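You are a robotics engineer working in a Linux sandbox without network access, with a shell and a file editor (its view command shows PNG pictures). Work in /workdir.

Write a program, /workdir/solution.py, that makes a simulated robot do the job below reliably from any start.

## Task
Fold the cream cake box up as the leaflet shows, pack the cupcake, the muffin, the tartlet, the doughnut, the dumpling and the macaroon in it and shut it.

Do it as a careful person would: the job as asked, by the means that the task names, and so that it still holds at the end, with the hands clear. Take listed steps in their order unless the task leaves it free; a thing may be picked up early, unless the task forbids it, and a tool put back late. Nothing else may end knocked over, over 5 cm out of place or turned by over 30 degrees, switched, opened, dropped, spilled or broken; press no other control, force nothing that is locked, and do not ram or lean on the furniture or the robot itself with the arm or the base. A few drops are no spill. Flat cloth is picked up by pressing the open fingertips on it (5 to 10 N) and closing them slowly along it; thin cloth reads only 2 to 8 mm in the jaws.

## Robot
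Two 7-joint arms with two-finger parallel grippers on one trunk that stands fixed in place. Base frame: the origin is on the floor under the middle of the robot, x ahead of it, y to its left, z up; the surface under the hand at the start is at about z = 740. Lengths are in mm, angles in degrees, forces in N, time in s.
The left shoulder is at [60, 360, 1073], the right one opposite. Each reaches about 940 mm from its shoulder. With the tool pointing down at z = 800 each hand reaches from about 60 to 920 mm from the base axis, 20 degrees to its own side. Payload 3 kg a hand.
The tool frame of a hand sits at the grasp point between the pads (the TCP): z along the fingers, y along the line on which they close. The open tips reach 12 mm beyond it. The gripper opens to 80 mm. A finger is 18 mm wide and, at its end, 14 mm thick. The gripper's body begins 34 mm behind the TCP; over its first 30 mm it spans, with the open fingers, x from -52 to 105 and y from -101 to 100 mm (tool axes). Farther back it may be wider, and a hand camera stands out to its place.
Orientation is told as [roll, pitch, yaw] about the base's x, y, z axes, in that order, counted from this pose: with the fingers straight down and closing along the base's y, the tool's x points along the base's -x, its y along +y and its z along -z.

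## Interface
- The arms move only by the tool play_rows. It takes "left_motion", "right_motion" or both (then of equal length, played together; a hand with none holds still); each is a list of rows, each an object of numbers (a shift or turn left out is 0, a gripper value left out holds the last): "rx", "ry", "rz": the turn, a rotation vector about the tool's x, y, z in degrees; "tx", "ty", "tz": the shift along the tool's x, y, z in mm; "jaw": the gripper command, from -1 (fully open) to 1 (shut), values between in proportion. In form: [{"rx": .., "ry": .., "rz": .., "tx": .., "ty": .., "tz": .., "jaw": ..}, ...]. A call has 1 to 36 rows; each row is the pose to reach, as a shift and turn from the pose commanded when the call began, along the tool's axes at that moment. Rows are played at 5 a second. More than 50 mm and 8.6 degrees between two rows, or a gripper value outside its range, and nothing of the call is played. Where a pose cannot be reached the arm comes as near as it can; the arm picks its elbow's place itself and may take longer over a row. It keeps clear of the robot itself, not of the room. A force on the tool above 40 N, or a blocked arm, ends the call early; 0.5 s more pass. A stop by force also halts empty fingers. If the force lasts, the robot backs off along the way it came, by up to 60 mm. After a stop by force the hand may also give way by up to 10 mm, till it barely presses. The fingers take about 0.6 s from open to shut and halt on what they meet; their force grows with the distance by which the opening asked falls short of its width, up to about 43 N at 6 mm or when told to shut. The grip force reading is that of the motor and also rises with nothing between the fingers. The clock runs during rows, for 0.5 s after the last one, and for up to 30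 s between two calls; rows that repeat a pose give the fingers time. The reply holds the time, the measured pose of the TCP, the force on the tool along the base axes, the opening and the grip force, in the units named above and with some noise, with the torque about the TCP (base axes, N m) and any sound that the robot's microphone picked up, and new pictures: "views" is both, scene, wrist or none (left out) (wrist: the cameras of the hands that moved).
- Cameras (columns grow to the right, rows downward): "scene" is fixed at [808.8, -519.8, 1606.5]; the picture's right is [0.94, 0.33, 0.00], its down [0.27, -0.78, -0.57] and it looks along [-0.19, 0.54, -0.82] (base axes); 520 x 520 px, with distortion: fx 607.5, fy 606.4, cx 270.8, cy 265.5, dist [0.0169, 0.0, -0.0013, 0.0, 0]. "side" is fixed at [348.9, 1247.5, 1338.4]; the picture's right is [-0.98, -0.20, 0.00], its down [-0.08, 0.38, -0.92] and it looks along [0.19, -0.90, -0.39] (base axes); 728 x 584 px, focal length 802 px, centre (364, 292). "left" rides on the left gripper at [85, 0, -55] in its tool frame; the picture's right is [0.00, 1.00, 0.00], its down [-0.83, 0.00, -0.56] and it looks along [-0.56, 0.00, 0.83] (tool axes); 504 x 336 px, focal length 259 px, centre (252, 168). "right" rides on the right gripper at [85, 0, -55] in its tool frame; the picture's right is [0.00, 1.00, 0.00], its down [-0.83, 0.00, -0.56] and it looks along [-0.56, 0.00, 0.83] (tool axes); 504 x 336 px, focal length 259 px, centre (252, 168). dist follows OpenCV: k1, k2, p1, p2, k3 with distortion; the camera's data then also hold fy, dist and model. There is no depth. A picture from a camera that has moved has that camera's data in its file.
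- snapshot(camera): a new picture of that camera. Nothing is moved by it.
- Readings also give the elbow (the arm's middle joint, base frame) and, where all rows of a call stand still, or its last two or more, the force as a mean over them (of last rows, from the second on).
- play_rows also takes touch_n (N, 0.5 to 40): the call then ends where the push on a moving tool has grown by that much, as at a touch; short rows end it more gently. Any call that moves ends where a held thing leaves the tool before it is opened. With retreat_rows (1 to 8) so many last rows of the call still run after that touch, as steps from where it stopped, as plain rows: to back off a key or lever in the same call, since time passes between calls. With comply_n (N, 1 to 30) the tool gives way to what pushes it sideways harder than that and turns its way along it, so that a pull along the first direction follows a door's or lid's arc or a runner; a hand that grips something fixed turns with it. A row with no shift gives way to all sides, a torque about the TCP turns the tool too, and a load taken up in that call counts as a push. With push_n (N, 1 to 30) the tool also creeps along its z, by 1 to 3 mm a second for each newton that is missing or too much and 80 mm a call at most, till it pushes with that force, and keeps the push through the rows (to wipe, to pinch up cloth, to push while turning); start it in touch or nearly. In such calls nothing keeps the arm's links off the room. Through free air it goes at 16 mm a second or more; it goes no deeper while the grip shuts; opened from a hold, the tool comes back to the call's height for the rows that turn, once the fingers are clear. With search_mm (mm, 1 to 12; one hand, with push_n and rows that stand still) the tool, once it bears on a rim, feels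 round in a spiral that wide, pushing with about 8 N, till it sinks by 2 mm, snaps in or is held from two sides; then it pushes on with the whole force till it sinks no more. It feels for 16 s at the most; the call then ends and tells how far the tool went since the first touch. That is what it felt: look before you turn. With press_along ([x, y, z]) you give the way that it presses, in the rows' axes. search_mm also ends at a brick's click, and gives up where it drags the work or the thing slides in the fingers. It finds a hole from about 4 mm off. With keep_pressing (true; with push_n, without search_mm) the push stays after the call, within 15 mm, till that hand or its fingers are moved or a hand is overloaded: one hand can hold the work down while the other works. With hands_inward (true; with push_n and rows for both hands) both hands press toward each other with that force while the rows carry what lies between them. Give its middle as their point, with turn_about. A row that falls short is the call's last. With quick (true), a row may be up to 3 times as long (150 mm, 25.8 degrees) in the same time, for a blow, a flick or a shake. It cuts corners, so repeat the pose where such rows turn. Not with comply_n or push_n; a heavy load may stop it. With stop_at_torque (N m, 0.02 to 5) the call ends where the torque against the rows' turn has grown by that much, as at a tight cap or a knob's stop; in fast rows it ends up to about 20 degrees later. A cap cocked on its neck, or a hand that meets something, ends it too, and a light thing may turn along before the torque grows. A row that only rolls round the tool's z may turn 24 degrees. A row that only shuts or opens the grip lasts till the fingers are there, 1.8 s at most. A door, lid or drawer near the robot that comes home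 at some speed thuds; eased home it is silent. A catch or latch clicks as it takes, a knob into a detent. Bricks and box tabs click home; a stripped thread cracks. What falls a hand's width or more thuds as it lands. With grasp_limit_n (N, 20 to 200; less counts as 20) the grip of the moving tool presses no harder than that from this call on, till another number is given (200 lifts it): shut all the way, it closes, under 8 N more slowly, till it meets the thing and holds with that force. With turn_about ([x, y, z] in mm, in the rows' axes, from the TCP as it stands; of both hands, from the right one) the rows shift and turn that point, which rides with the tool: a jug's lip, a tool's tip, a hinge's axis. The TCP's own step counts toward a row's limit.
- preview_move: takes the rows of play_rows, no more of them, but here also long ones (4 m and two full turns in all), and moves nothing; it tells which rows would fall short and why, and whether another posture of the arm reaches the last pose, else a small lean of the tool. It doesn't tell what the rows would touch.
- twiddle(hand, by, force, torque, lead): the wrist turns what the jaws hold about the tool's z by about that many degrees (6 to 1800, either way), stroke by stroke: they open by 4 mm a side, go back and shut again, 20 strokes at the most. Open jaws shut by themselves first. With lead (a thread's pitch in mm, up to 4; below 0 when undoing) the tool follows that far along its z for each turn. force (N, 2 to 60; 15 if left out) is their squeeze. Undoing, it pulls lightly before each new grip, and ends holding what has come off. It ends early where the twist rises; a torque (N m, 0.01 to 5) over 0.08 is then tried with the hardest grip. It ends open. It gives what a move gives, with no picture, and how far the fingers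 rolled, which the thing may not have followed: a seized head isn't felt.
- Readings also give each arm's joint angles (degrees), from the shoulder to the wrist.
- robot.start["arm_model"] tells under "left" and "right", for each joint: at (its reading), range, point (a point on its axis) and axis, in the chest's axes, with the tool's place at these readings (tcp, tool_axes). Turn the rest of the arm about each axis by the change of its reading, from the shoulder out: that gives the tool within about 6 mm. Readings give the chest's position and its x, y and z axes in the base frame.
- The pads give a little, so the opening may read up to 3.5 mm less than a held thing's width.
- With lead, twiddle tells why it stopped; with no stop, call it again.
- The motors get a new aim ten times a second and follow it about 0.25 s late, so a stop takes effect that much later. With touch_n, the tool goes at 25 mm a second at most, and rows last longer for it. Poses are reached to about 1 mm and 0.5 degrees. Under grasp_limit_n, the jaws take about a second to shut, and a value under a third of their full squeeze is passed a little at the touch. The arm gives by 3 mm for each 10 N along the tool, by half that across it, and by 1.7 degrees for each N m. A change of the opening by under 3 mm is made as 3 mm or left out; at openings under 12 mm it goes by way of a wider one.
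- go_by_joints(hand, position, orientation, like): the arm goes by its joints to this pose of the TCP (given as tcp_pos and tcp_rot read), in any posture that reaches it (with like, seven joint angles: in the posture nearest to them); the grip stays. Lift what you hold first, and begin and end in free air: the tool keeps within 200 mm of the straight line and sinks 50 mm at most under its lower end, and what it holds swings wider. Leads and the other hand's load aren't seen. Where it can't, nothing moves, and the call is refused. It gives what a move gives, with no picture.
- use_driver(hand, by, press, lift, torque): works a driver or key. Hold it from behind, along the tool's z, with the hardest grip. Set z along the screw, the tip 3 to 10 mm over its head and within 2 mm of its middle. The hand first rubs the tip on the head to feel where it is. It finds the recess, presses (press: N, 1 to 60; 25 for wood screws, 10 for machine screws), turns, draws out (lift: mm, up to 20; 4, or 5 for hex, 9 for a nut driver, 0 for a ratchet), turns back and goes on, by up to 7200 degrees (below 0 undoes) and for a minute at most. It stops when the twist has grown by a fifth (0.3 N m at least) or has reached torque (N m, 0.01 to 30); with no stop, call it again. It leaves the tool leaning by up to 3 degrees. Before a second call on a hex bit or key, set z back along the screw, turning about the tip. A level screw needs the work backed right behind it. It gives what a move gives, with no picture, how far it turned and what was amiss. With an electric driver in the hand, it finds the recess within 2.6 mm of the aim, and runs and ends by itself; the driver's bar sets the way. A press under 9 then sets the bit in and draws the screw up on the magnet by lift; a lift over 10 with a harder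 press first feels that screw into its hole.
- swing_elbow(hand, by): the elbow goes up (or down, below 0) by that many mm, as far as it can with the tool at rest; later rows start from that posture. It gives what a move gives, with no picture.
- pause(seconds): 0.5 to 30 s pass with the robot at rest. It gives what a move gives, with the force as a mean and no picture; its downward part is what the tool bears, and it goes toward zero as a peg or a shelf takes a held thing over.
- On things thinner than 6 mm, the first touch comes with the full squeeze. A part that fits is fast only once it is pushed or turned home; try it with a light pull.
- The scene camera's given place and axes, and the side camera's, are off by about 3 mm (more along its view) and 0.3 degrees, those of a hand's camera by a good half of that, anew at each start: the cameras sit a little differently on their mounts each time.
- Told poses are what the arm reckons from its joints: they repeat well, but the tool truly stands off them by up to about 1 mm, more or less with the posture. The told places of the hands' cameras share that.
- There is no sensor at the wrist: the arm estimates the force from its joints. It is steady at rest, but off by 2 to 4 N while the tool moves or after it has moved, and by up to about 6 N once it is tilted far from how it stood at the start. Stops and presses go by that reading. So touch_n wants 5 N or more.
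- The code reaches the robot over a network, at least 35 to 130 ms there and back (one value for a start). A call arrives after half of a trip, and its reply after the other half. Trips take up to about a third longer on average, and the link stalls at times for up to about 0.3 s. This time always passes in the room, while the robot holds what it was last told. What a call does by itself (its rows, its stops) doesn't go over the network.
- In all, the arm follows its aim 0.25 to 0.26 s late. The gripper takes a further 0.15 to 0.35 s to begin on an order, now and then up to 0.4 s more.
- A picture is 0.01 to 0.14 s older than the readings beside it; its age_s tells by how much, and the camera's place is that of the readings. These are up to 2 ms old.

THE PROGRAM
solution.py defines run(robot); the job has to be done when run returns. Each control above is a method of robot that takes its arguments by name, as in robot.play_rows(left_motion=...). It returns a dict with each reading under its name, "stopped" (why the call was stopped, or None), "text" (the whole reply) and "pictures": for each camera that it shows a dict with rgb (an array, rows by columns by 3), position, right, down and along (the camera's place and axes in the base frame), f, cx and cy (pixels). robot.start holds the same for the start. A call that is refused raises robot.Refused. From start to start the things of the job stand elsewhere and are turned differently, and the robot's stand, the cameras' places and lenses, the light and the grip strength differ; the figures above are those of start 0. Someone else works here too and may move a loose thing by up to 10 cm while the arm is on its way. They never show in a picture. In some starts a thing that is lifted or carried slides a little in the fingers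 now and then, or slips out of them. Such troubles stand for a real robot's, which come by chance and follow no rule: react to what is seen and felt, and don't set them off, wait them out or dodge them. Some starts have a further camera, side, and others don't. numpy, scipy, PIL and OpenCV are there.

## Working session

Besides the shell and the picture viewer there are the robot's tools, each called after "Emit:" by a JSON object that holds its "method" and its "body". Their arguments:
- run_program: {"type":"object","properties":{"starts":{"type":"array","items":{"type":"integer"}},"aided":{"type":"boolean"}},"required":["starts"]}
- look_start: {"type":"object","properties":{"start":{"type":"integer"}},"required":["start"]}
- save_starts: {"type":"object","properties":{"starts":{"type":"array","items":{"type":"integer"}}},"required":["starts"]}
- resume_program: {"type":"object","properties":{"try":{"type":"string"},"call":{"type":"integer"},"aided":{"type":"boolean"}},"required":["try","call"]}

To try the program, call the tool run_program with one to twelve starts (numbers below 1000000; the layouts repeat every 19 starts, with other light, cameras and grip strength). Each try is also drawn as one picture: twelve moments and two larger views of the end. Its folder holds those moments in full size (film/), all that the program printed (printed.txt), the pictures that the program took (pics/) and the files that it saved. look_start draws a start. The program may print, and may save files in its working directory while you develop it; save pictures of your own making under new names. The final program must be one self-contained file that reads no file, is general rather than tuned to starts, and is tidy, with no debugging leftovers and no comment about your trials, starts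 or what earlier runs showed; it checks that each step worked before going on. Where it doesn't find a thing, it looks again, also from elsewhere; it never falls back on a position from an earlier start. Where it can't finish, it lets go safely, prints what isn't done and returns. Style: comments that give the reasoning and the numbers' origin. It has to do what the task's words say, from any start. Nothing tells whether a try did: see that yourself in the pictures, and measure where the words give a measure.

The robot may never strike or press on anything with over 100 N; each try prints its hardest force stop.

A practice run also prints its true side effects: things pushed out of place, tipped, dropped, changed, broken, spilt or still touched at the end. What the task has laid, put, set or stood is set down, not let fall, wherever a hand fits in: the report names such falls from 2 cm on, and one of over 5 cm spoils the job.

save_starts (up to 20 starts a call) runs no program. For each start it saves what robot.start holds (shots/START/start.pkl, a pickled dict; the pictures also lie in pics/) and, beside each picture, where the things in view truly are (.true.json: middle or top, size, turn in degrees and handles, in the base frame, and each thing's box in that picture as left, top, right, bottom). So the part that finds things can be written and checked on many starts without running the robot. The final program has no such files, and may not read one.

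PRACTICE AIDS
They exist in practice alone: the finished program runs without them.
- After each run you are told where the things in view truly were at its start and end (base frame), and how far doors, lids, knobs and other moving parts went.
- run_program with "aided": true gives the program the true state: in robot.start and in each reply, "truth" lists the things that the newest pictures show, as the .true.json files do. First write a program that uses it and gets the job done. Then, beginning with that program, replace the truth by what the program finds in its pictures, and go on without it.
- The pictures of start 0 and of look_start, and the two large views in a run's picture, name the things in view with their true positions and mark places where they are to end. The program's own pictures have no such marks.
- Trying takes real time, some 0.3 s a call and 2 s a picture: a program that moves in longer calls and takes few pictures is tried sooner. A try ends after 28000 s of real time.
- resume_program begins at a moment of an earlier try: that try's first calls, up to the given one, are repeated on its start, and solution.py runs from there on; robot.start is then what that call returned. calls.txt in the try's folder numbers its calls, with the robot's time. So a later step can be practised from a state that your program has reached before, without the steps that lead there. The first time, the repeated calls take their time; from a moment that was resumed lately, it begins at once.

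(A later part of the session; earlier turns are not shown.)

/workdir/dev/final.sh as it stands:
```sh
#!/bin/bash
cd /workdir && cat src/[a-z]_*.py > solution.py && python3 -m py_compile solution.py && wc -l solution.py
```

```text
truly, at the end (base frame, mm): cream cake box middle [611.0, 68.0, 741.0], turned -11.0 degrees; cupcake middle [669.0, 75.0, 757.0], turned -153.0 degrees; cream cake box inside top [611.0, 70.0, 743.0], turned -11.0 degrees; muffin middle [611.0, 87.0, 758.0], turned -129.0 degrees; tartlet middle [655.0, 28.0, 755.0], turned 103.0 degrees; doughnut middle [551.0, 51.0, 757.0], turned 47.0 degrees; dumpling middle [605.0, 38.0, 758.0], turned 94.0 degrees; macaroon middle [557.0, 98.0, 758.0], turned -104.0 degrees; cream cake box lid flap middle [640.0, 217.0, 922.0], turned to 46.3 degrees (shut 90.0, open 0.0); cream cake box lid middle [637.0, 198.0, 840.0], turned to 21.3 degrees (shut 90.0, open 0.0); cream cake box left lid wing middle [539.0, 203.0, 848.0], turned to 82.7 degrees (shut 90.0, open 0.0); cream cake box right lid wing middle [728.0, 166.0, 848.0], turned to 84.1 degrees (shut 90.0, open 0.0); cream cake box inner wall middle [593.0, -22.0, 782.0], turned to 62.3 degrees (shut 90.0, open 0.0); cream cake box wall top middle [589.0, -41.0, 770.0], turned to 57.5 degrees (shut 90.0, open 0.0); cream cake box back wall middle [629.0, 158.0, 757.0], turned to 47.0 degrees (shut 90.0, open 0.0); cream cake box left back ear middle [551.0, 158.0, 764.0], turned to 83.0 degrees (shut 90.0, open 0.0)
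truly, parts that move: cream cake box left side turns from 90 (shut) to 0 (open) degrees: 0 at the start, 0 to 150.5 on the way, 86.3 at the end; cream cake box left front ear turns from 90 (shut) to 0 (open) degrees: -0 at the start, -44.5 to 129.2 on the way, 80.5 at the end; cream cake box left back ear turns from 90 (shut) to 0 (open) degrees: 0 at the start, -44.4 to 141.4 on the way, 83 at the end; cream cake box front wall turns from 90 (shut) to 0 (open) degrees: -0 at the start, -0.1 to 90 on the way, 35.6 at the end; cream cake box wall top turns from 90 (shut) to 0 (open) degrees: -0 at the start, -0 to 98.5 on the way, 57.5 at the end; cream cake box inner wall turns from 90 (shut) to 0 (open) degrees: 0 at the start, -1.6 to 110.7 on the way, 62.3 at the end; cream cake box back wall turns from 90 (shut) to 0 (open) degrees: -0 at the start, -0.2 to 50.2 on the way, 47 at the end; cream cake box left lid wing turns from 90 (shut) to 0 (open) degrees: 0 at the start, 0 to 147.3 on the way, 82.7 at the end
Setback: the hands found no room at the front wall
Setback: a pastry has been moved
Setback: the box has been moved
Setback: the box has been moved
Setback: the box has been moved
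Setback: the box has been moved
Not done, since the lid does not stay shut: shutting the lid

start 108: the program ran to its end; ended at 1806 s after 1017 calls; force stops 1, the hardest at 40 N; side effects: none; picture: runs/125_start108/film.png
truly, at the start (base frame, mm): cream cake box middle [542.0, 266.0, 741.0], turned 20.0 degrees; cupcake middle [765.0, 52.0, 754.0], turned -128.0 degrees; cream cake box inside top [541.0, 267.0, 743.0], turned 20.0 degrees; muffin middle [559.0, -162.0, 755.0], turned -108.0 degrees; tartlet middle [483.0, 46.0, 752.0], turned 27.0 degrees; doughnut middle [751.0, -133.0, 754.0], turned 15.0 degrees; dumpling middle [629.0, -8.0, 755.0], turned -81.0 degrees; macaroon middle [670.0, -116.0, 755.0], turned -106.0 degrees; cream cake box right side middle [656.0, 306.0, 741.0], turned to 0.0 degrees (shut 90.0, open 0.0); cream cake box back wall middle [509.0, 358.0, 741.0], turned to -0.0 degrees (shut 90.0, open 0.0); cream cake box front wall middle [575.0, 173.0, 741.0], turned to -0.0 degrees (shut 90.0, open 0.0); cream cake box wall top middle [584.0, 150.0, 741.0], turned to -0.0 degrees (shut 90.0, open 0.0); cream cake box right back ear middle [622.0, 398.0, 741.0], turned to 0.0 degrees (shut 90.0, open 0.0); cream cake box right front ear middle [689.0, 212.0, 741.0], turned to -0.0 degrees (shut 90.0, open 0.0); cream cake box left side middle [428.0, 225.0, 741.0], turned to 0.0 degrees (shut 90.0, open 0.0); cream cake box inner wall middle [592.0, 127.0, 741.0], turned to 0.0 degrees (shut 90.0, open 0.0)
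truly, at the end (base frame, mm): cream cake box middle [529.0, 207.0, 741.0], turned -1.0 degrees; cupcake middle [765.0, 52.0, 754.0], turned -128.0 degrees; cream cake box inside top [529.0, 209.0, 743.0], turned -1.0 degrees; muffin middle [529.0, 187.0, 758.0], turned -107.0 degrees; tartlet middle [530.0, 237.0, 755.0], turned 27.0 degrees; doughnut middle [584.0, 186.0, 757.0], turned 16.0 degrees; dumpling middle [584.0, 239.0, 758.0], turned -80.0 degrees; macaroon middle [477.0, 241.0, 758.0], turned -106.0 degrees; cream cake box left lid wing middle [437.0, 368.0, 826.0], turned to 88.4 degrees (shut 90.0, open 0.0); cream cake box lid flap middle [533.0, 431.0, 873.0], turned to 47.2 degrees (shut 90.0, open 0.0); cream cake box left back ear middle [455.0, 284.0, 763.0], turned to 84.3 degrees (shut 90.0, open 0.0); cream cake box lid middle [532.0, 374.0, 812.0], turned to 0.8 degrees (shut 90.0, open 0.0); cream cake box left side middle [430.0, 209.0, 763.0], turned to 89.2 degrees (shut 90.0, open 0.0); cream cake box left front ear middle [455.0, 135.0, 763.0], turned to 89.5 degrees (shut 90.0, open 0.0); cream cake box back wall middle [531.0, 301.0, 755.0], turned to 37.4 degrees (shut 90.0, open 0.0); cream cake box wall top middle [527.0, 133.0, 784.0], turned to 90.8 degrees (shut 90.0, open 0.0)
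truly, parts that move: cream cake box right side turns from 90 (shut) to 0 (open) degrees: 0 at the start, 0 to 150.6 on the way, 89.2 at the end; cream cake box back wall turns from 90 (shut) to 0 (open) degrees: -0 at the start, -0.1 to 37.4 on the way, 37.4 at the end; cream cake box front wall turns from 90 (shut) to 0 (open) degrees: -0 at the start, -0.1 to 91.4 on the way, 89.3 at the end; cream cake box wall top turns from 90 (shut) to 0 (open) degrees: -0 at the start, -0 to 98.3 on the way, 90.8 at the end; cream cake box right back ear turns from 90 (shut) to 0 (open) degrees: 0 at the start, -44.2 to 139.6 on the way, 84.3 at the end; cream cake box right front ear turns from 90 (shut) to 0 (open) degrees: -0 at the start, -44.2 to 131.2 on the way, 89.5 at the end; cream cake box left side turns from 90 (shut) to 0 (open) degrees: 0 at the start, 0 to 158.1 on the way, 89.2 at the end; cream cake box inner wall turns from 90 (shut) to 0 (open) degrees: 0 at the start, -1.4 to 103.6 on the way, 88.2 at the end
Setback: stopped in row 35 (right hand): the force on the tool passed its limit at 40 N (the readings are from after the stop); the commanded pose is now the measured one
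Setback: the pastry has been moved
Setback: the pastry has been moved
Setback: the pastry has been moved
Setback: the pastry has been moved
Setback: the pastry has been moved
Setback: the pastry has been moved
Setback: the pastry has been moved
Setback: the pastry has been moved
Setback: the pastry has been moved
Setback: the pastry has been moved
Setback: the pastry has been moved
Setback: the pastry has been moved
Setback: the pastry has been moved
Not done, since some pastries are not in the box: packing the pastries, shutting the lid

start 109: the program ran to its end; ended at 1368 s after 808 calls; force stops 0; side effects: none; picture: runs/125_start109/film.png
truly, at the start (base frame, mm): cream cake box middle [567.0, 172.0, 741.0], turned 3.0 degrees; cupcake middle [723.0, -107.0, 754.0], turned -77.0 degrees; cream cake box inside top [567.0, 174.0, 743.0], turned 3.0 degrees; muffin middle [495.0, -281.0, 755.0], turned 79.0 degrees; tartlet middle [444.0, -150.0, 752.0], turned -165.0 degrees; doughnut middle [585.0, -93.0, 754.0], turned 6.0 degrees; dumpling middle [447.0, -23.0, 755.0], turned 49.0 degrees; macaroon middle [602.0, -317.0, 755.0], turned -95.0 degrees; cream cake box right side middle [688.0, 178.0, 741.0], turned to 0.0 degrees (shut 90.0, open 0.0); cream cake box right back ear middle [682.0, 276.0, 741.0], turned to 0.0 degrees (shut 90.0, open 0.0); cream cake box back wall middle [562.0, 270.0, 741.0], turned to -0.0 degrees (shut 90.0, open 0.0); cream cake box right front ear middle [693.0, 78.0, 741.0], turned to -0.0 degrees (shut 90.0, open 0.0); cream cake box front wall middle [573.0, 74.0, 741.0], turned to -0.0 degrees (shut 90.0, open 0.0); cream cake box wall top middle [574.0, 49.0, 741.0], turned to -0.0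 degrees (shut 90.0, open 0.0); cream cake box right lid wing middle [668.0, 372.0, 741.0], turned to 0.0 degrees (shut 90.0, open 0.0); cream cake box inner wall middle [575.0, 25.0, 741.0], turned to 0.0 degrees (shut 90.0, open 0.0)
truly, at the end (base frame, mm): cream cake box middle [525.0, 197.0, 741.0], turned -5.0 degrees; cupcake middle [521.0, 177.0, 757.0], turned -77.0 degrees; cream cake box inside top [525.0, 199.0, 743.0], turned -5.0 degrees; muffin middle [575.0, 172.0, 758.0], turned 80.0 degrees; tartlet middle [474.0, 234.0, 755.0], turned -165.0 degrees; doughnut middle [579.0, 225.0, 757.0], turned 6.0 degrees; dumpling middle [526.0, 232.0, 758.0], turned 48.0 degrees; macaroon middle [472.0, 182.0, 758.0], turned -95.0 degrees; cream cake box back wall middle [531.0, 274.0, 763.0], turned to 87.5 degrees (shut 90.0, open 0.0); cream cake box left back ear middle [456.0, 276.0, 763.0], turned to 89.4 degrees (shut 90.0, open 0.0); cream cake box right back ear middle [605.0, 264.0, 763.0], turned to 89.3 degrees (shut 90.0, open 0.0); cream cake box lid middle [525.0, 204.0, 782.0], turned to 94.6 degrees (shut 90.0, open 0.0); cream cake box left lid wing middle [430.0, 209.0, 765.0], turned to 87.5 degrees (shut 90.0, open 0.0); cream cake box right lid wing middle [620.0, 194.0, 765.0], turned to 88.3 degrees (shut 90.0, open 0.0); cream cake box left side middle [426.0, 205.0, 763.0], turned to 89.5 degrees (shut 90.0, open 0.0); cream cake box right side middle [624.0, 189.0, 763.0], turned to 89.5 degrees (shut 90.0, open 0.0)
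truly, parts that move: cream cake box right side turns from 90 (shut) to 0 (open) degrees: 0 at the start, 0 to 144.6 on the way, 89.5 at the end; cream cake box right back ear turns from 90 (shut) to 0 (open) degrees: 0 at the start, -9.2 to 138.6 on the way, 89.3 at the end; cream cake box back wall turns from 90 (shut) to 0 (open) degrees: -0 at the start, -0.1 to 90.6 on the way, 87.5 at the end; cream cake box right front ear turns from 90 (shut) to 0 (open) degrees: -0 at the start, -24 to 127.6 on the way, 89.5 at the end; cream cake box front wall turns from 90 (shut) to 0 (open) degrees: -0 at the start, -0.1 to 90.6 on the way, 89.3 at the end; cream cake box wall top turns from 90 (shut) to 0 (open) degrees: -0 at the start, -0 to 98.6 on the way, 84.6 at the end; cream cake box right lid wing turns from 90 (shut) to 0 (open) degrees: 0 at the start, -0.1 to 155.1 on the way, 88.3 at the end; cream cake box inner wall turns from 90 (shut) to 0 (open) degrees: 0 at the start, -1.4 to 107.5 on the way, 94.4 at the end
The box is folded, packed and shut.

start 110: the program ran to its end; ended at 1507 s after 974 calls; force stops 1, the hardest at 40 N; side effects: none; picture: runs/125_start110/film.png
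truly, at the start (base frame, mm): cream cake box middle [577.0, 132.0, 741.0], turned -4.0 degrees; cupcake middle [392.0, -119.0, 754.0], turned -174.0 degrees; cream cake box inside top [577.0, 134.0, 743.0], turned -4.0 degrees; muffin middle [470.0, -335.0, 755.0], turned 161.0 degrees; tartlet middle [564.0, -170.0, 752.0], turned 108.0 degrees; doughnut middle [685.0, -154.0, 754.0], turned 4.0 degrees; dumpling middle [441.0, -253.0, 755.0], turned -90.0 degrees; macaroon middle [471.0, -87.0, 755.0], turned -44.0 degrees; cream cake box back wall middle [583.0, 230.0, 741.0], turned to -0.0 degrees (shut 90.0, open 0.0); cream cake box right back ear middle [703.0, 221.0, 741.0], turned to 0.0 degrees (shut 90.0, open 0.0); cream cake box lid middle [590.0, 323.0, 741.0], turned to 0.0 degrees (shut 90.0, open 0.0); cream cake box right side middle [697.0, 124.0, 741.0], turned to 0.0 degrees (shut 90.0, open 0.0); cream cake box right lid wing middle [700.0, 318.0, 741.0], turned to 0.0 degrees (shut 90.0, open 0.0); cream cake box left back ear middle [463.0, 237.0, 741.0], turned to 0.0 degrees (shut 90.0, open 0.0); leaflet middle [855.0, 111.0, 873.0], turned -93.0 degrees; cream cake box left side middle [456.0, 140.0, 741.0], turned to 0.0 degrees (shut 90.0, open 0.0)
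truly, at the end (base frame, mm): cream cake box middle [545.0, 140.0, 741.0], turned -1.0 degrees; cupcake middle [543.0, 120.0, 757.0], turned -175.0 degrees; cream cake box inside top [545.0, 142.0, 743.0], turned -1.0 degrees; muffin middle [491.0, 120.0, 758.0], turned 161.0 degrees; tartlet middle [600.0, 169.0, 755.0], turned 107.0 degrees; doughnut middle [491.0, 173.0, 757.0], turned 5.0 degrees; dumpling middle [594.0, 119.0, 758.0], turned -90.0 degrees; macaroon middle [548.0, 174.0, 758.0], turned -44.0 degrees; cream cake box back wall middle [547.0, 217.0, 763.0], turned to 88.3 degrees (shut 90.0, open 0.0); cream cake box left back ear middle [472.0, 215.0, 763.0], turned to 89.4 degrees (shut 90.0, open 0.0); cream cake box right back ear middle [622.0, 212.0, 763.0], turned to 89.4 degrees (shut 90.0, open 0.0); cream cake box lid middle [545.0, 146.0, 782.0], turned to 94.0 degrees (shut 90.0, open 0.0); cream cake box left lid wing middle [450.0, 147.0, 765.0], turned to 89.6 degrees (shut 90.0, open 0.0); cream cake box right lid wing middle [640.0, 142.0, 765.0], turned to 87.5 degrees (shut 90.0, open 0.0); cream cake box left side middle [446.0, 143.0, 763.0], turned to 89.4 degrees (shut 90.0, open 0.0); cream cake box right side middle [644.0, 138.0, 763.0], turned to 89.4 degrees (shut 90.0, open 0.0)
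truly, parts that move: cream cake box back wall turns from 90 (shut) to 0 (open) degrees: -0 at the start, -0.1 to 90.6 on the way, 88.3 at the end; cream cake box right back ear turns from 90 (shut) to 0 (open) degrees: 0 at the start, -18.3 to 142.2 on the way, 89.4 at the end; cream cake box lid turns from 90 (shut) to 0 (open) degrees: 0 at the start, -2.4 to 94 on the way, 94 at the end; cream cake box right side turns from 90 (shut) to 0 (open) degrees: 0 at the start, 0 to 150.5 on the way, 89.4 at the end; cream cake box right lid wing turns from 90 (shut) to 0 (open) degrees: 0 at the start, -0.1 to 156.2 on the way, 87.5 at the end; cream cake box left back ear turns from 90 (shut) to 0 (open) degrees: 0 at the start, -57.2 to 140.4 on the way, 89.4 at the end; cream cake box left side turns from 90 (shut) to 0 (open) degrees: 0 at the start, -0.1 to 154 on the way, 89.4 at the end; cream cake box left lid wing turns from 90 (shut) to 0 (open) degrees: 0 at the start, 0 to 156.2 on the way, 89.6 at the end
Setback: a pose was out of reach
Setback: a pose was out of reach
Setback: stopped in row 11 (left hand): the force on the tool passed its limit at 40 N (the readings are from after the stop); the commanded pose is now the measured one
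Setback: the pastry has been moved
The box is folded, packed and shut.

start 111: the program ran to its end; ended at 1427 s after 809 calls; force stops 0; side effects: none; picture: runs/125_start111/film.png
truly, at the start (base frame, mm): cream cake box middle [598.0, 219.0, 741.0], turned -15.0 degrees; cupcake middle [643.0, -127.0, 754.0], turned -86.0 degrees; cream cake box inside top [599.0, 221.0, 743.0], turned -15.0 degrees; muffin middle [464.0, -98.0, 755.0], turned 34.0 degrees; tartlet middle [564.0, -64.0, 752.0], turned 127.0 degrees; doughnut middle [585.0, -289.0, 754.0], turned -158.0 degrees; dumpling middle [439.0, -2.0, 755.0], turned -129.0 degrees; macaroon middle [531.0, -195.0, 755.0], turned 70.0 degrees; cream cake box left side middle [482.0, 251.0, 741.0], turned to 0.0 degrees (shut 90.0, open 0.0); cream cake box left back ear middle [508.0, 345.0, 741.0], turned to 0.0 degrees (shut 90.0, open 0.0); cream cake box left front ear middle [455.0, 154.0, 741.0], turned to -0.0 degrees (shut 90.0, open 0.0); cream cake box front wall middle [572.0, 124.0, 741.0], turned to -0.0 degrees (shut 90.0, open 0.0); cream cake box back wall middle [624.0, 314.0, 741.0], turned to -0.0 degrees (shut 90.0, open 0.0); cream cake box wall top middle [565.0, 100.0, 741.0], turned to -0.0 degrees (shut 90.0, open 0.0); cream cake box inner wall middle [559.0, 77.0, 741.0], turned to 0.0 degrees (shut 90.0, open 0.0); cream cake box left lid wing middle [543.0, 436.0, 741.0], turned to 0.0 degrees (shut 90.0, open 0.0)
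truly, at the end (base frame, mm): cream cake box middle [561.0, 146.0, 741.0], turned -11.0 degrees; cupcake middle [556.0, 128.0, 757.0], turned -86.0 degrees; cream cake box inside top [561.0, 148.0, 743.0], turned -11.0 degrees; muffin middle [514.0, 189.0, 758.0], turned 34.0 degrees; tartlet middle [621.0, 167.0, 755.0], turned 127.0 degrees; doughnut middle [507.0, 136.0, 757.0], turned -158.0 degrees; dumpling middle [566.0, 180.0, 758.0], turned -130.0 degrees; macaroon middle [606.0, 117.0, 758.0], turned 70.0 degrees; cream cake box back wall middle [576.0, 222.0, 763.0], turned to 87.2 degrees (shut 90.0, open 0.0); cream cake box left back ear middle [502.0, 233.0, 763.0], turned to 89.4 degrees (shut 90.0, open 0.0); cream cake box right back ear middle [648.0, 204.0, 763.0], turned to 89.4 degrees (shut 90.0, open 0.0); cream cake box lid middle [562.0, 153.0, 782.0], turned to 94.6 degrees (shut 90.0, open 0.0); cream cake box left lid wing middle [468.0, 169.0, 766.0], turned to 87.5 degrees (shut 90.0, open 0.0); cream cake box right lid wing middle [655.0, 132.0, 766.0], turned to 87.5 degrees (shut 90.0, open 0.0); cream cake box left side middle [463.0, 165.0, 763.0], turned to 89.5 degrees (shut 90.0, open 0.0); cream cake box right side middle [658.0, 127.0, 763.0], turned to 89.5 degrees (shut 90.0, open 0.0)
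truly, parts that move: cream cake box left side turns from 90 (shut) to 0 (open) degrees: 0 at the start, 0 to 152.9 on the way, 89.5 at the end; cream cake box left back ear turns from 90 (shut) to 0 (open) degrees: 0 at the start, -46.2 to 140.8 on the way, 89.4 at the end; cream cake box left front ear turns from 90 (shut) to 0 (open) degrees: -0 at the start, -45.7 to 128.1 on the way, 89.5 at the end; cream cake box front wall turns from 90 (shut) to 0 (open) degrees: -0 at the start, -0.1 to 90.4 on the way, 89.3 at the end; cream cake box back wall turns from 90 (shut) to 0 (open) degrees: -0 at the start, -0.1 to 90.6 on the way, 87.2 at the end; cream cake box wall top turns from 90 (shut) to 0 (open) degrees: -0 at the start, -0 to 98.4 on the way, 86.1 at the end; cream cake box inner wall turns from 90 (shut) to 0 (open) degrees: 0 at the start, -1.4 to 108.7 on the way, 92.9 at the end; cream cake box left lid wing turns from 90 (shut) to 0 (open) degrees: 0 at the start, 0 to 150.5 on the way, 87.5 at the end
The box is folded, packed and shut.
```

```bash
cd /workdir
cat src/f_look.py src/g_fold.py
```

```text
# ---------------------------------------------------------------------------- keeping track
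CAMERAS = ('scene',) + HANDS               # the side camera isn't always there


class Watcher(Planner):
    """Looks where everything is and how far the creases are folded."""

    def __init__(self, robot):
        super().__init__(robot)
        self.mounts = {name: np.zeros(6) for name in CAMERAS}
        self.table = None
        self.leaflet = np.zeros((0, 3))
        self.loose = []                     # pastries on the table
        self.boxed = []                     # pastries in the box
        self.guesses = []                   # what the last stroke may have made of the creases
        self.holder = None

    def views(self, *names):
        return [View(name, self.robot.snapshot(camera=name)['pictures'][name], self.mounts[name]) for name in names]

    def let_go(self):
        for hand in HANDS:
            if 0 < self.aim[hand].w < 24:   # a stroke was cut short while it pinched the card
                self.move(hand, [self.aim[hand]._replace(w=34)] * 4)
        if self.holder:
            hand, self.holder = self.holder.hand, None
            here = self.pose(hand)._replace(w=self.aim[hand].w)
            self.move(hand, [here, shifted(here, 8 * UP)], 4)

    def look_from(self, goals):
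        legs = self.legs(goals) or self.legs(goals, pinch=9) or self.legs(goals, pinch=20)
        if legs is None:
            self.unwind()
            raise Setback('the arms were in a tangle')
        self.follow(legs)
        self.wait(0.5)
        for hand in goals:
            self.reckon_anew(hand)
        return self.views('scene', *goals)

    def look_out(self):
        """Both hands draw back over the ends of the box and look along it, so that no camera's sight is barred."""
        self.let_go()
        middle = self.box.point(0, 30, 300 if self.box.angles['back wall'] > 30 else 235)
        return self.look_from({'left': Pose(middle + [0, 200, 0], upright(-90), 80),
                               'right': Pose(middle + [0, -230, 0], upright(90), 80)})

    def look_round(self, reach):
        """Pictures from high up, `reach` mm ahead of the shoulders, that take in the whole table."""
        return self.look_from({hand: Pose(np.array([arm.shoulder[0] + reach, 0.8 * arm.shoulder[1], TABLE + 330]), upright(0), 80)
                               for hand, arm in self.arms.items()})

    def survey(self):
        """Finds everything. The flat blank also serves as a target that shows how the cameras sit."""
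        def blank_in(views):
            # From afar, the blank's two ends look much alike.
            both = [fit_box(views, search_box(views, Box(570, 100, yaw), (280, 400, 88))) for yaw in (0, 180)]
            return max(both, key=lambda box: agreement(views, box_shape(box), 4))

        views = [View(name, self.robot.start['pictures'][name], self.mounts[name]) for name in CAMERAS]
        self.box = blank_in(views)
        self.note_leaflet(views)
        views = views[1:] + self.look_round(300)[1:] + self.look_out()
        self.box = fit_box(views, blank_in(views), mounts=True)
        if not borne_out(views, box_shape(self.box)):
            raise Setback('the blank is not to be seen')
        self.note_leaflet(views)
        self.table = find_table(views)
        self.note_pastries(views)

    def note_leaflet(self, views):
        self.things = self.leaflet = placed(board(np.linspace(0, 1, 16), np.linspace(-1, 1, 22)), *find_leaflet(views, self.box))

    def pastries_in(self, views):
        card = [self.box.place(name, k * along_outline(panel.outline, 10) + (1 - k) * panel.outline.mean(0))
                for name, panel in PANELS.items() for k in (1, 0.7, 0.4, 0.1)]
        return find_pastries(views, np.vstack(card + [self.leaflet]), self.loose)

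    def note_pastries(self, views):
        self.loose = self.pastries_in(views)[:PASTRIES - len(self.boxed)]
        self.avoid(self.loose + self.boxed)

    def strike_off(self, views):
        """Forgets the pastries that are seen to be gone, and tells how many they were."""
        count = len(self.loose)
        self.loose = [p for p in self.loose if bare_share(views, placed(circle(14, 15), *p)) < 0.3]
        self.avoid(self.loose + self.boxed)
        return count - len(self.loose)

    def avoid(self, pastries):
        self.things = np.vstack([self.leaflet] + [pastry_shape(*p)[0] for p in pastries])

    def look(self):
        """Brings all that is known up to date after a stroke."""
        def shape_at(box):
            best = max((box.bent(guess) for guess in self.guesses + [{}]), key=lambda b: agreement(views, box_shape(b), 6))
            return fit_box(views, best, [name for name, angle in best.angles.items()
                                         if name in moved and ('ear' not in name or angle < 25)])

        moved = {name for guess in self.guesses for name in guess}
        moved |= {PANELS[name].parent for name in moved if 'ear' in name}
        views = self.look_out()
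        afresh = fit_box(views, search_box(views, self.box, (160, 160, 48)))
        box = max((shape_at(shape_at(x)) for x in (self.box, afresh)), key=lambda x: agreement(views, box_shape(x), 3))
        if not borne_out(views, box_shape(box)):
            raise Setback('the box is not to be made out')
        ears = {name for guess in self.guesses for name, angle in guess.items() if 'ear' in name and angle >= 25}
        self.box = box.bent({name: ear_angle(views[1:], box, name) for name in ears})
        if box.angles['front wall'] > 80:
            # The wall would spring back to less if its tabs weren't in their slots.
            self.box = self.box.bent(TRAY)
            if box.slope() < 60 or len(self.boxed) < PASTRIES:
                self.boxed = find_boxed(views[1:], box)
        self.guesses = []
        self.strike_off(views)
        # Seen at a slant, anything tall may pass for a pastry, so missing ones are sought from above.
        for reach in (300, 480):
            if len(self.loose + self.boxed) < PASTRIES:
                views += self.look_round(reach)
                self.note_pastries(views)
        if self.box.slope() > 160:
            self.look_along_lid()

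    def look_along_lid(self):
        """From above, a lid that is a finger's width ajar looks shut. From low behind, it then tops the front wall."""
        views = self.look_from({'left': Pose(self.box.point(0, 230, 100), upright(self.box.yaw - 90, -20), 80)})[1:]
        boxes = [self.box.bent({'back wall': 88, 'lid': lid, 'lid flap': 85}) for lid in range(70, 95)]
        scores = np.array([agreement(views, box_shape(box)) for box in boxes])
        self.box = boxes[np.flatnonzero(scores > scores.max() - 8)[-1]]

    def confirm(self, *hands):
        """A last, close look before a hand sets to work, in case the box has been moved meanwhile."""
        views = self.views('scene', *hands)
        box = fit_box(views, self.box)
        shift = np.linalg.norm(box.rim() - self.box.rim(), axis=1).max()
        if shift > 12 or not borne_out(views, box_shape(box), 7):
            raise Setback('the box has been moved')
        if shift > 6:                       # less may be due to the arms, which hide much of it
            self.box = box
        return views

# ---------------------------------------------------------------------------- folding
PRESS = 27             # N with which one hand pins the card while the other folds
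JAW_STEP = 3.2         # the jaws make no smaller moves
SPAN = 76              # opening at which one pad works an edge while the other finger rests behind the crease
LOOP = 12              # radius of the circles in which the box is moved to turn it
ROLL_OPENING = 28
# These three creases' angles on the way. The inner wall has to curl first: coming in low, it drags the ears along.
ROLL = [(15, 14, 6), (18, 24, 11), (20, 38, 13), (24, 52, 13), (28, 66, 12), (40, 64, 10), (52, 62, 9), (64, 60, 8),
        (74, 60, 8), (82, 62, 8), (86, 72, 9), (88, 82, 10)]


def overbend(rest):
    """Creases keep 63 % of the bend beyond their first 7 degrees, if it is held for some seconds."""
    return rest / 0.63 + 7.4


def fork(box, name, spot, heading, flip, bite, sink):
    """An open hand with one pad at a spot on a panel's free edge, `bite` mm of it below that edge.

    The other fingertip keeps the card down behind the crease, `sink` mm deep; while it presses, the
    jaws close so that it needn't slide. With no sink it rides in the air instead.
    """
    reach = SPAN + FINGER / 2
    edge = box.place(name, [spot], 0)[0]
    line = edge - box.place(PANELS[name].parent, [spot - reach * np.array(cos_sin(heading))], CARD - (sink or 0))[0]
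    roll = np.degrees(np.arcsin(unit(line)[2]) - np.arcsin(bite / np.linalg.norm(line)))
    c, s = cos_sin(-3 if sink is None else min(roll, 14 if bite else 11))
    out = unit(line * [1, 1, 0])
    across, down = c * out + s * UP, s * out - c * UP
    opening = SPAN - JAW_STEP * round((reach - line @ across) / JAW_STEP) * ((sink or 0) > 0)
    R = np.column_stack([np.cross(flip * across, down), flip * across, down])
    return Pose(edge + (bite - TIP) * down - opening / 2 * across, R, opening)


def tongs(box, name, along, back, flip, bite, squeeze):
    """An open hand astride a crease: one fingertip presses the card down `back` mm behind it, and
    the other pad reaches `bite` mm past the panel's free edge."""
    panel, reach = PANELS[name], SPAN + FINGER / 2
    spot = (panel.hinge + panel.length * panel.out + along * np.cross(UP, panel.out))[:2]
    edge = box.place(name, [spot], 0)[0]
    anchor = box.place(panel.parent, [spot - (panel.length + back) * panel.out[:2]], CARD - 5)[0]
    out, ray = box.axes @ panel.out, box.frame(name)[0] @ panel.out
    down, bite = -UP, min(bite, edge[2] - TABLE - 3) if ray @ out > 0 else bite
    for _ in range(4):
        lip = edge + bite * (down if down @ out > -ray @ out else -ray)
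        across = unit(lip - anchor)
        down = across[2] * out - (across @ out) * UP
    opening = SPAN - JAW_STEP * round((reach - (lip - anchor) @ across + squeeze) / JAW_STEP)
    R = np.column_stack([np.cross(flip * across, down), flip * across, down])
    return Pose(lip - TIP * down - (opening + squeeze) / 2 * across, R, opening)


def behind(box, name, along, R, bite, clear=0.0):
    """Shut fingertips behind a rising panel: `bite` mm below its edge at first, on its outer face beyond upright."""
    panel, out = PANELS[name], box.axes @ PANELS[name].out
    ray, across = box.frame(name)[0] @ panel.out, np.cross(UP, out)
    c, s = ray @ out, ray[2]
    face = s * out - c * UP
    edge = box.crease(name)[0] + along * across + panel.length * ray + CARD / 2 * face
    corners = np.array(list(product((-HALF_FINGER, HALF_FINGER), (-FINGER, FINGER), (TIP,)))) @ R.T
    if c >= 0:
        # While the panel is low it takes some squeeze for friction to lift it.
        lead = ((corners - bite * R[:, 2]) @ out).min() + np.interp(c, (0.35, 0.85), (0, 3))
        return Pose(edge + (clear - lead) * out - (min(bite, edge[2] - TABLE - 3) + corners[:, 2].min()) * UP, R, 0)
    lead = corners[np.argmin(corners @ face)]
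    return Pose(edge - bite * ray + clear * face - lead + (lead @ across) * across, R, 0)


def behind_ear(box, name, R, lean, angle, clear=0.0):
    """Shut fingertips against an ear's outer face, 38 mm from its crease.

    A push higher up would tip the side inward and dig the ear's end into the card. So the tool leans
    till the tips lead the fingers' wider roots, and they rise as they go, which keeps that end up.
    """
    middle, out, inward = box.crease(name)
    c, s = cos_sin(angle)
    inward = unit(inward * [1, 1, 0])
    ray, face = c * out + s * inward, s * out - c * inward
    R = turn(np.cross(UP, face), lean) @ R
    u, v, _ = box.local(middle)
    corners = np.array(list(product((-HALF_FINGER, HALF_FINGER), (-FINGER, FINGER), (0,)))) @ R.T
    root = box.point(np.sign(u) * 101, v, np.interp(angle, (15, 90, 145), (7, 20, 15)))
    point = root + 38 * ray + ((corners @ face).max() + CARD / 2 + clear) * face
    return Pose(point - TIP * R[:, 2] - corners[:, 2].min() * UP, R, 0)


def roller(box, R, angles, clear=0.0):
    """Parted fingers, one behind the other, with the first one's back against the inner wall's edge."""
    box, ahead = box.bent(dict(zip(FRONT, angles))), box.heading(90)
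    if sum(angles) < 90:
        spot = box.place('inner wall', [(0, -167)], 0)[0] + 7 * R[:, 2]
    else:
        spot = box.place('inner wall', [(0, -159)], 0)[0]
    return Pose(spot - TIP * R[:, 2] - (ROLL_OPENING / 2 + FINGER + clear) * ahead, R, ROLL_OPENING)


def stirrup(box, R, angle, clear=0.0):
    """Parted fingers that lean back, so that the rear pad gets behind the front wall while the other
    finger stays above the ears. Once the inner wall has been bent, it no longer pulls that wall up."""
    tool = turn(box.heading(0), np.interp(angle, (50, 90), (32, 18))) @ R
    ahead = np.sign(tool[:, 1] @ box.heading(90)) * tool[:, 1]
    corner = box.bent({'front wall': angle}).place('front wall', [(0, -119.6)], 0)[0]
    lip = corner + 7 * (tool[:, 2] if angle < 65 else -unit(corner - box.point(0, -78)))
    return Pose(lip - TIP * tool[:, 2] + (18 - clear) * ahead, tool, 36)


def astride_wall(box, R, z, opening, pitch=0):
    """Fingertips at that height, with the outer pad on the upright front wall; folded double, that is 9.5 mm thick."""
    tool = R @ turn([0, 1, 0], pitch)
    return Pose(box.point(0, -78.3 + max(opening, 9.5) / 2, z) - TIP * tool[:, 2], tool, opening)


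def hovering(pose):
    return at_height(pose, max(pose.p[2] + 15, TABLE + HOVER + TIP))


class Folder(Watcher):
    """The strokes that fold the card. In each, one hand pins the card down and the other works."""

    def placings(self, gain):
        """Yields distinct placings, the roomiest first, to which the box can be slid and that are better by `gain`."""
        rim = self.box.local(self.box.rim(25))
        leaflet, pastries = KDTree(self.leaflet[:, :2]), KDTree(self.loose + [(0, 0)])
        inward = np.array([unit([-y, x]) for x, y in np.roll(self.table, -1, 0) - self.table])
        now = np.r_[self.box.origin[:2], self.box.yaw]

        def gaps(placing):
            points = placed(rim, *placing)[:, :2]
            return np.array([leaflet.query(points)[0].min(), pastries.query(points)[0].min() - CUP,
                             (points @ inward.T - (self.table * inward).sum(1)).min(),
                             np.linalg.norm(points - self.arms['left'].shoulder[:2], axis=1).min()])

        def cost(placing):
            # A palm overhangs the edge that it works by 70 mm, a pair of fingers by 60. The right arm
            # reaches 790 mm with the tool upright, and the left one has little play within 300 mm.
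            far = np.linalg.norm(placing[:2] - self.arms['right'].shoulder[:2])
            cramped = np.maximum(np.r_[[100, 65, 15, 315] - gaps(placing), far - 690], 0) / [25, 15, 15, 25, 50]
< truncated lines 280-378 >
... legs, work in chain(self.rehearsed(pairs, 22), self.rehearsed(pairs, 7)):
            self.follow(legs)
            # An arm that holds still no longer takes its elbow out of the way.
            if self.rehearse(work[1:]):
                self.press(hold)
                if self.strike_off(self.confirm(stroke.hand)):
                    raise Setback('a pastry has been moved')
                self.guesses = [self.part_way(moving, k) for k in np.linspace(0.08, 1, 12)]
                return stroke
        self.find_room(strokes, holds, pair_cost, boxes)
        raise Setback('the hands found no room at the ' + next(iter(moving)))

    def lean_in(self, hand, out, wanted):
        """Both arms are springy, so they lean toward each other until the force is there."""
        for _ in range(3):
            missing = wanted - self.force(hand) @ out
            if missing < 1.2:
                break
            # The holder slides at 0.7 of its downward force, which its own push may lessen.
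            held = self.force(OTHER[hand])
            pushes = {hand: -missing * out,
                      OTHER[hand]: np.clip(12 + held @ out, 0, missing) * out - max(0, PRESS - 1 - held[2]) * UP}
            self.play({h: [shifted(self.aim[h], self.arms[h].give(self.aim[h].p, f) + 0.1 * f)]
                       for h, f in pushes.items()}, 2.5)

    def lift_edge(self, hand, first, stages, out, force, grounded):
        """Presses a pad against an edge and takes it up by friction, for as long as the edge stays on."""
        holder, pinned = OTHER[hand], self.aim[OTHER[hand]]
        beside = shifted(first, 5 * out)
        self.move(hand, [shifted(beside, z * UP) for z in (30, 12, 5, 3, 1.5, 0, -1 * grounded)])
        # Where the table has stopped the hand, that height is the true one.
        level = UP * (self.pose(hand).p[2] - beside.p[2] - 0.8) * grounded
        self.move(hand, [shifted(first, level - 3 * out)], 2)
        for way in stages:
            self.lean_in(hand, out, force)
            offset = self.aim[hand].p - first.p
            self.move(hand, [shifted(pose, offset) for pose in way])
            first = way[-1]
            if self.force(hand) @ out < force / 3 - 3:
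                break
        self.wait(3)
        self.play({holder: [pinned], hand: [shifted(first, 12 * out)]}, 4)

    def edge_height(self, name, spot):
        return self.box.place(name, [spot], 0)[0, 2] - TABLE

    def pry(self, name, spots, moving, force):
        """Gets the edge of a panel up, which bends the creases in `moving` to those angles."""
        def pose_at(how, k):
            box = self.box.bent({n: np.interp(k, (0, 1 if angle else 0.4), (self.box.angles[n], angle))
                                 for n, angle in moving.items()})
            # A finger that pressed the card on the table would rob a pad with no bite of its slight hold.
            sink = min(10 * k, 2.5) if bite else -min(1 + 10 * k, 2)
            return fork(box, name, *how, bite, sink if name == next(iter(moving)) else None)

        def pair_cost(stroke, hold):
            # The push has to aim at the holding hand, or the card swivels.
            spot, heading, _ = stroke.how
            return (np.subtract(hold.how, spot) @ cos_sin(heading + 90) / 20) ** 2

        height = self.edge_height(name, spots[0][0])
        bite = min(height - 2, 12) if height > 4 else 0
        strokes = []
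        for hand, (spot, heading), flip in product(HANDS, spots, (1, -1)):
            how = spot, heading, flip
            start = shifted(pose_at(how, 0), 5 * self.box.heading(heading))
            strokes.append(Option(hand, [hovering(start), start, pose_at(how, 1)], 0, how))
        hand, _, _, how = self.set_up(strokes, moving, pair_cost)
        out = self.box.heading(how[1])
        # With no bite a loaded edge creeps off the pad in a few seconds, so there is no time to feel for the force.
        hurry = bite == 0 and force > 10
        way = [pose_at(how, k) for k in np.linspace(0, 1, 14 if hurry else 24)[1:]]
        stages = [way] if hurry else [way[:5], way[5:9], way[9:]]
        self.lift_edge(hand, pose_at(how, 0), stages, out, force, bite == 0)
        # The panel springs back after the finger, which has to be past its whole arc before it rises.
        self.move(hand, [shifted(self.aim[hand], max(0, (pose_at(how, 0.3).p - self.aim[hand].p) @ out + 8) * out)], 12)

    def push_over(self, name, peak):
        """Bends a side that stands off the table to that angle and holds it there while the crease sets."""
        def pose_at(how, angle, clear=0.0):
            return behind(self.box.bent({name: angle}), name, *how, 8, clear)

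        start, sign, strokes = self.box.angles[name], PANELS[name].out[0], []
        for hand, along, yaw, pitch in product(HANDS, (-52, -18, 18, 52), range(0, 360, 90), (-12, 0, 15)):
            how = along, upright(self.box.yaw + yaw, pitch)
            first = pose_at(how, start, 9)
            strokes.append(Option(hand, [hovering(first), first, pose_at(how, peak)], abs(pitch) / 8, how))
        # From 134 degrees on, the ears meet the flat walls and give way outward.
        moving = {name: peak, **{ear: -25 for ear, panel in PANELS.items() if panel.parent == name}}
        hand, _, _, how = self.set_up(strokes, moving, lambda a, b: ((sign * a.how[0] - b.how[1]) / 40) ** 2)
        self.move(hand, self.rows(hand, [pose_at(how, start, 9)], 20)
                  + [pose_at(how, start, 4)] + [pose_at(how, angle) for angle in np.linspace(start, peak, 50)])
        self.move(hand, [shifted(self.aim[hand], self.aim[hand].p - self.pose(hand).p)], 1.5)    # as far as the arm has given
        self.wait(5)
        self.move(hand, [pose_at(how, a) for a in np.linspace(peak, 95, 6)[1:]] + [pose_at(how, 70, 6)], 20)

    def fold_side(self, name):
        s = PANELS[name].out[0]
        if self.box.angles[name] < 18:
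            # The pad holds a flat edge with 15 to 20 N: with less it slips, with more it rides over.
            self.pry(name, [((142 * s, v), 90 - 90 * s) for v in range(-60, 61, 15)], {name: 55}, 17.5 if self.box.angles[name] < 5 else 14)
        else:
            self.push_over(name, 151)

    def fold_ear(self, name, rest):
        now, peak = self.box.angles[name], overbend(rest)
        # The danger is greatest half way, so that is where the fingers' flat face should meet the ear.
        ahead = self.box.bent({name: 55}).frame(name)[0][:, 2]
        strokes = []
        for hand, yaw, lean, sway in product(HANDS, range(0, 360, 30), (8, 15), (0, 12, 24, 34)):
            R = turn(self.box.heading(0 if hand == 'right' else 180), sway) @ upright(self.box.yaw + yaw)
            start, *way = (behind_ear(self.box, name, R, lean, *at) for at in ((now, 14), (55, 0), (peak, 0)))
            # 33 mm up, at the ear's top, each finger stands out 9 mm more than at its tip.
            _, across, down = unit(ahead * [1, 1, 0]) @ way[0].R
            lead = 33 * down - 9 * abs(across)
            if lead > 0:
                strokes.append(Option(hand, [hovering(start), start] + way, max(0, 6 - lead) / 2 + sway / 12, (R, lean)))
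        hand, _, _, how = self.set_up(strokes, {name: peak}, lambda a, b: np.linalg.norm(a.poses[1].p - b.poses[0].p) / 300)
        self.move(hand, [behind_ear(self.box, name, *how, now, 14)], 20)
        self.move(hand, [behind_ear(self.box, name, *how, angle) for angle in np.linspace(now, peak, 15)], touch_n=20)
        self.wait(4)
        self.move(hand, [behind_ear(self.box, name, *how, angle, 2) for angle in np.linspace(peak, rest - 15, 5)[1:]], 20)

    def roll_front(self):
        """Curls the inner wall over the ears while the front wall rises, then pinches the two together."""
        def way(R):
            if now[0] > 35 and sum(now) > 115:
                return [stirrup(self.box, R, now[0], 8)] + [stirrup(self.box, R, a) for a in np.linspace(now[0], 90, 8)]
            return [roller(self.box, R, now, 8)] + [roller(self.box, R, x) for x in [now] + ROLL if sum(x) >= sum(now)]

        now = [self.box.angles[name] for name in FRONT]
        strokes = []
        for hand, yaw in product(HANDS, (0, 180)):
            R = upright(self.box.yaw + yaw)
            poses = way(R)
            strokes.append(Option(hand, [hovering(poses[0]), poses[0], poses[-6], astride_wall(self.box, R, 10, ROLL_OPENING)], 0, R))
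        hand, _, _, R = self.set_up(strokes, dict(zip(FRONT, LOCKED)), lambda a, b: abs(b.how[0]) / 30 + b.how[1] / 100)
        self.guesses += [dict(zip(FRONT, angles)) for angles in ROLL]
        self.move(hand, way(R)[:1], 12)
        self.move(hand, way(R), 14)
        self.curl_under(hand, R)
        self.lock_front(hand, R)

    def curl_under(self, hand, R):
        """The inner wall drags the ears along until they slip back from under it. They need time for that, so
        the hand goes down in short steps, and eases off if they stick."""
        z = 41
        for _ in range(32):
            # The front wall may lean out by 10 degrees, so the outer finger keeps off until it is past its top.
            off = np.interp(z, (26, 38), (0, 4 * JAW_STEP))
            self.move(hand, [shifted(astride_wall(self.box, R, z, ROLL_OPENING + off), off * self.box.heading(-90))], 1.6)
            if z == 3:
                return
            # The wall between the fingers now keeps the box in place. Its jerks would only jar the other hand.
            if self.pose(hand).p[2] < TABLE + TIP + 42:
                self.let_go()
            z = 50 if self.force(hand)[2] > 24 else max(3, z - (3 if z > 27 else 4.6))
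        raise Setback('the inner wall sticks')

    def lock_front(self, hand, R):
        def at(*where):
            return astride_wall(self.box, R, *where)

        # The tabs ride on the floor, so the inner wall has to rise by 3 mm between the pads. Rocking lets it.
        self.move(hand, [at(7, opening) for opening in (20, 13) for _ in range(4)])
        for _ in range(4):
            self.move(hand, [at(7, 6.6, pitch) for pitch in (0, 0, 4, 8, 4, 0, -4, -8, -4, 0, 0)])
            if self.pose(hand).w < 10.5:
                break
        # The tabs are now over their slots. A pull down takes them in, a press on the top seats them.
        self.move(hand, [at(-1, 6.6)] * 3, 2)
        self.move(hand, [at(4, 12)] * 4 + [at(8, 24)] * 4, 3)
        self.move(hand, [at(58, 24)] * 2 + [at(58, 0)] * 4, 15)
        self.move(hand, [shifted(at(46, 0), self.arms[hand].give(self.aim[hand].p, -25 * UP))] * 3, 2)
        self.move(hand, [at(55, 0)], 4)

    def fold_front(self):
        if self.edge_height('inner wall', (0, -167.6)) < 14:
            self.pry('inner wall', [((u, -167.6), -90) for u in (0, -20, 20)], dict(zip(FRONT, (30, 24, 12))), 17.5)
        else:
            self.roll_front()

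    def flex_back(self, hand, spots, peak, end, holds=None):
        """Pinches an upright panel at one of these spots and swings it up about the back crease, then down to `end`."""
        def pose_at(how, angle, opening):
            spot, R = how
            # The panel pivots between the pads, by 42 degrees at the most.
            return Pose(hinge + turn(axis, angle) @ (spot - hinge), turn(axis, angle * max(0, 1 - 42 / peak)) @ R, opening)

        hinge, axis, strokes = self.box.point(0, 76.5), self.box.heading(0 if hand == 'left' else 180), []
        for spot, yaw, lean in product(spots, (90, 270), (3, -2, -12)):
            how = spot, turn(axis, lean) @ upright(self.box.yaw + yaw)
            first = pose_at(how, 0, 24)
            strokes.append(Option(hand, [hovering(first), first, pose_at(how, peak, 0)], abs(lean) / 6, how))
        how = self.set_up(strokes, {'back wall': max(8, end)}, lambda a, b: (90 - b.how[1]) / 50, holds).how
        self.guesses += [{'back wall': angle, 'lid': 0} for angle in range(10, 30, 2)]
        self.move(hand, [pose_at(how, 0, 24)] * 2 + [pose_at(how, 0, 1)] * 5, 12)
        self.move(hand, [pose_at(how, angle, 1) for angle in np.r_[2:peak:2, [peak] * 8, peak:end:-4, end]])
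        self.move(hand, [pose_at(how, end, 24)] * 4)

    def tip_tray(self):
        """Breaks the back crease by tipping the tray up while the back wall is pinned; the lid then hovers.
        Lifted by its far end, the lid might give way at its own crease instead."""
        holds = [Option('left', [pose, hovering(pose)], 0, (u, 90)) for u, pitch in product((-17, 17), (41, 44))
                 for pose in [tip_at(self.box.point(u, 90, CARD), upright(self.box.yaw + 90, pitch), 0)]]
        self.flex_back('right', [self.box.point(u, -44, 43) for u in (-99, 99)], 42, 1, holds)

    def lift_by_wing(self, peak, end):
        """Once the wings stand, they are the handles by which the lid is raised."""
        self.flex_back('left', [self.box.place(side + ' lid wing', [(u, 220)])[0] for side, u in zip(HANDS, (-126, 126))], peak, end)

    def pinch_over(self, name, along, peak):
        """Overbends a wing between the jaws, so that no sideways push can swivel the box."""
        def pose_at(how, angle):
            box = self.box.bent({name: angle, 'back wall': 0, 'lid': 0})
            return tongs(box, name, along, back, *how, np.interp(angle, (start, start + 15, 110), (0, 7, 4)))

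        def ready(how):
            return shifted(pose_at(how, start), 4 * self.box.axes @ PANELS[name].out)._replace(w=80)

        start = self.box.angles[name]
        back = SPAN + 3 - PANELS[name].length * cos_sin(start)[0]
        # A deeper bite needs more force but less roll, of which the wrist has little near the shoulder.
        strokes = [Option(hand, [shifted(ready(how), 60 * UP), ready(how), pose_at(how, 115), pose_at(how, peak)], how[1] / 3, how)
                   for hand in HANDS for how in product((1, -1), (10, 14, 18))]
        hand, _, _, how = self.set_up(strokes, {name: peak, 'back wall': 0}, lambda a, b: abs(b.how[0]) / 40 + abs(b.how[1]) / 60)
        self.move(hand, [ready(how)], 15)
        self.move(hand, [pose_at(how, angle) for angle in np.linspace(start, peak, 34)])
        self.wait(4)
        self.move(hand, [shifted(self.aim[hand], z * UP) for z in (3, 8, 16, 30, 55)])

    def fold_on_lid(self, name):
        """Wings and flap are too short to be lifted flat. With the lid hovering, a pad gets under them."""
        s = PANELS[name].out[0]
        # A wing is taken at its corner and pushed toward the tray, since only there the other hand finds room.
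        spots = [((129.8 * s, 244), 90 - 46 * s)] if s else [((u, 299), 90) for u in (0, -50, 50)]
        if s and self.box.angles[name] > 25:
            self.pinch_over(name, -25 * s, 162)
        elif self.edge_height(name, spots[0][0]) >= 8:
            self.pry(name, spots, {name: 75, 'back wall': 0, 'lid': 0}, 14)
        elif s:
            self.tip_tray()
        else:
            self.lift_by_wing(36, 4)
```

```bash
cd /workdir && ls runs/125_start103 runs/125_start103/pics | head -30; ls runs/125_start103/pics | wc -l; grep -n -i click runs/125_start1*/calls.txt | cut -c1-200 | head -30; sed -n 1,5p runs/125_start103/calls.txt
```

```text
runs/125_start103:
calls.txt
film
film.png
pics
printed.txt
solution.py

runs/125_start103/pics:
000_left.json
000_left.png
000_right.json
000_right.png
000_scene.json
000_scene.png
000_side.json
000_side.png
006_scene.json
006_scene.png
007_left.json
007_left.png
008_right.json
008_right.png
014_scene.json
014_scene.png
015_left.json
015_left.png
016_right.json
016_right.png
023_scene.json
322
1 3.8 s preview_move
2 6.6 s play_rows
3 10.0 s play_rows
4 11.2 s pause
5 11.3 s snapshot
```

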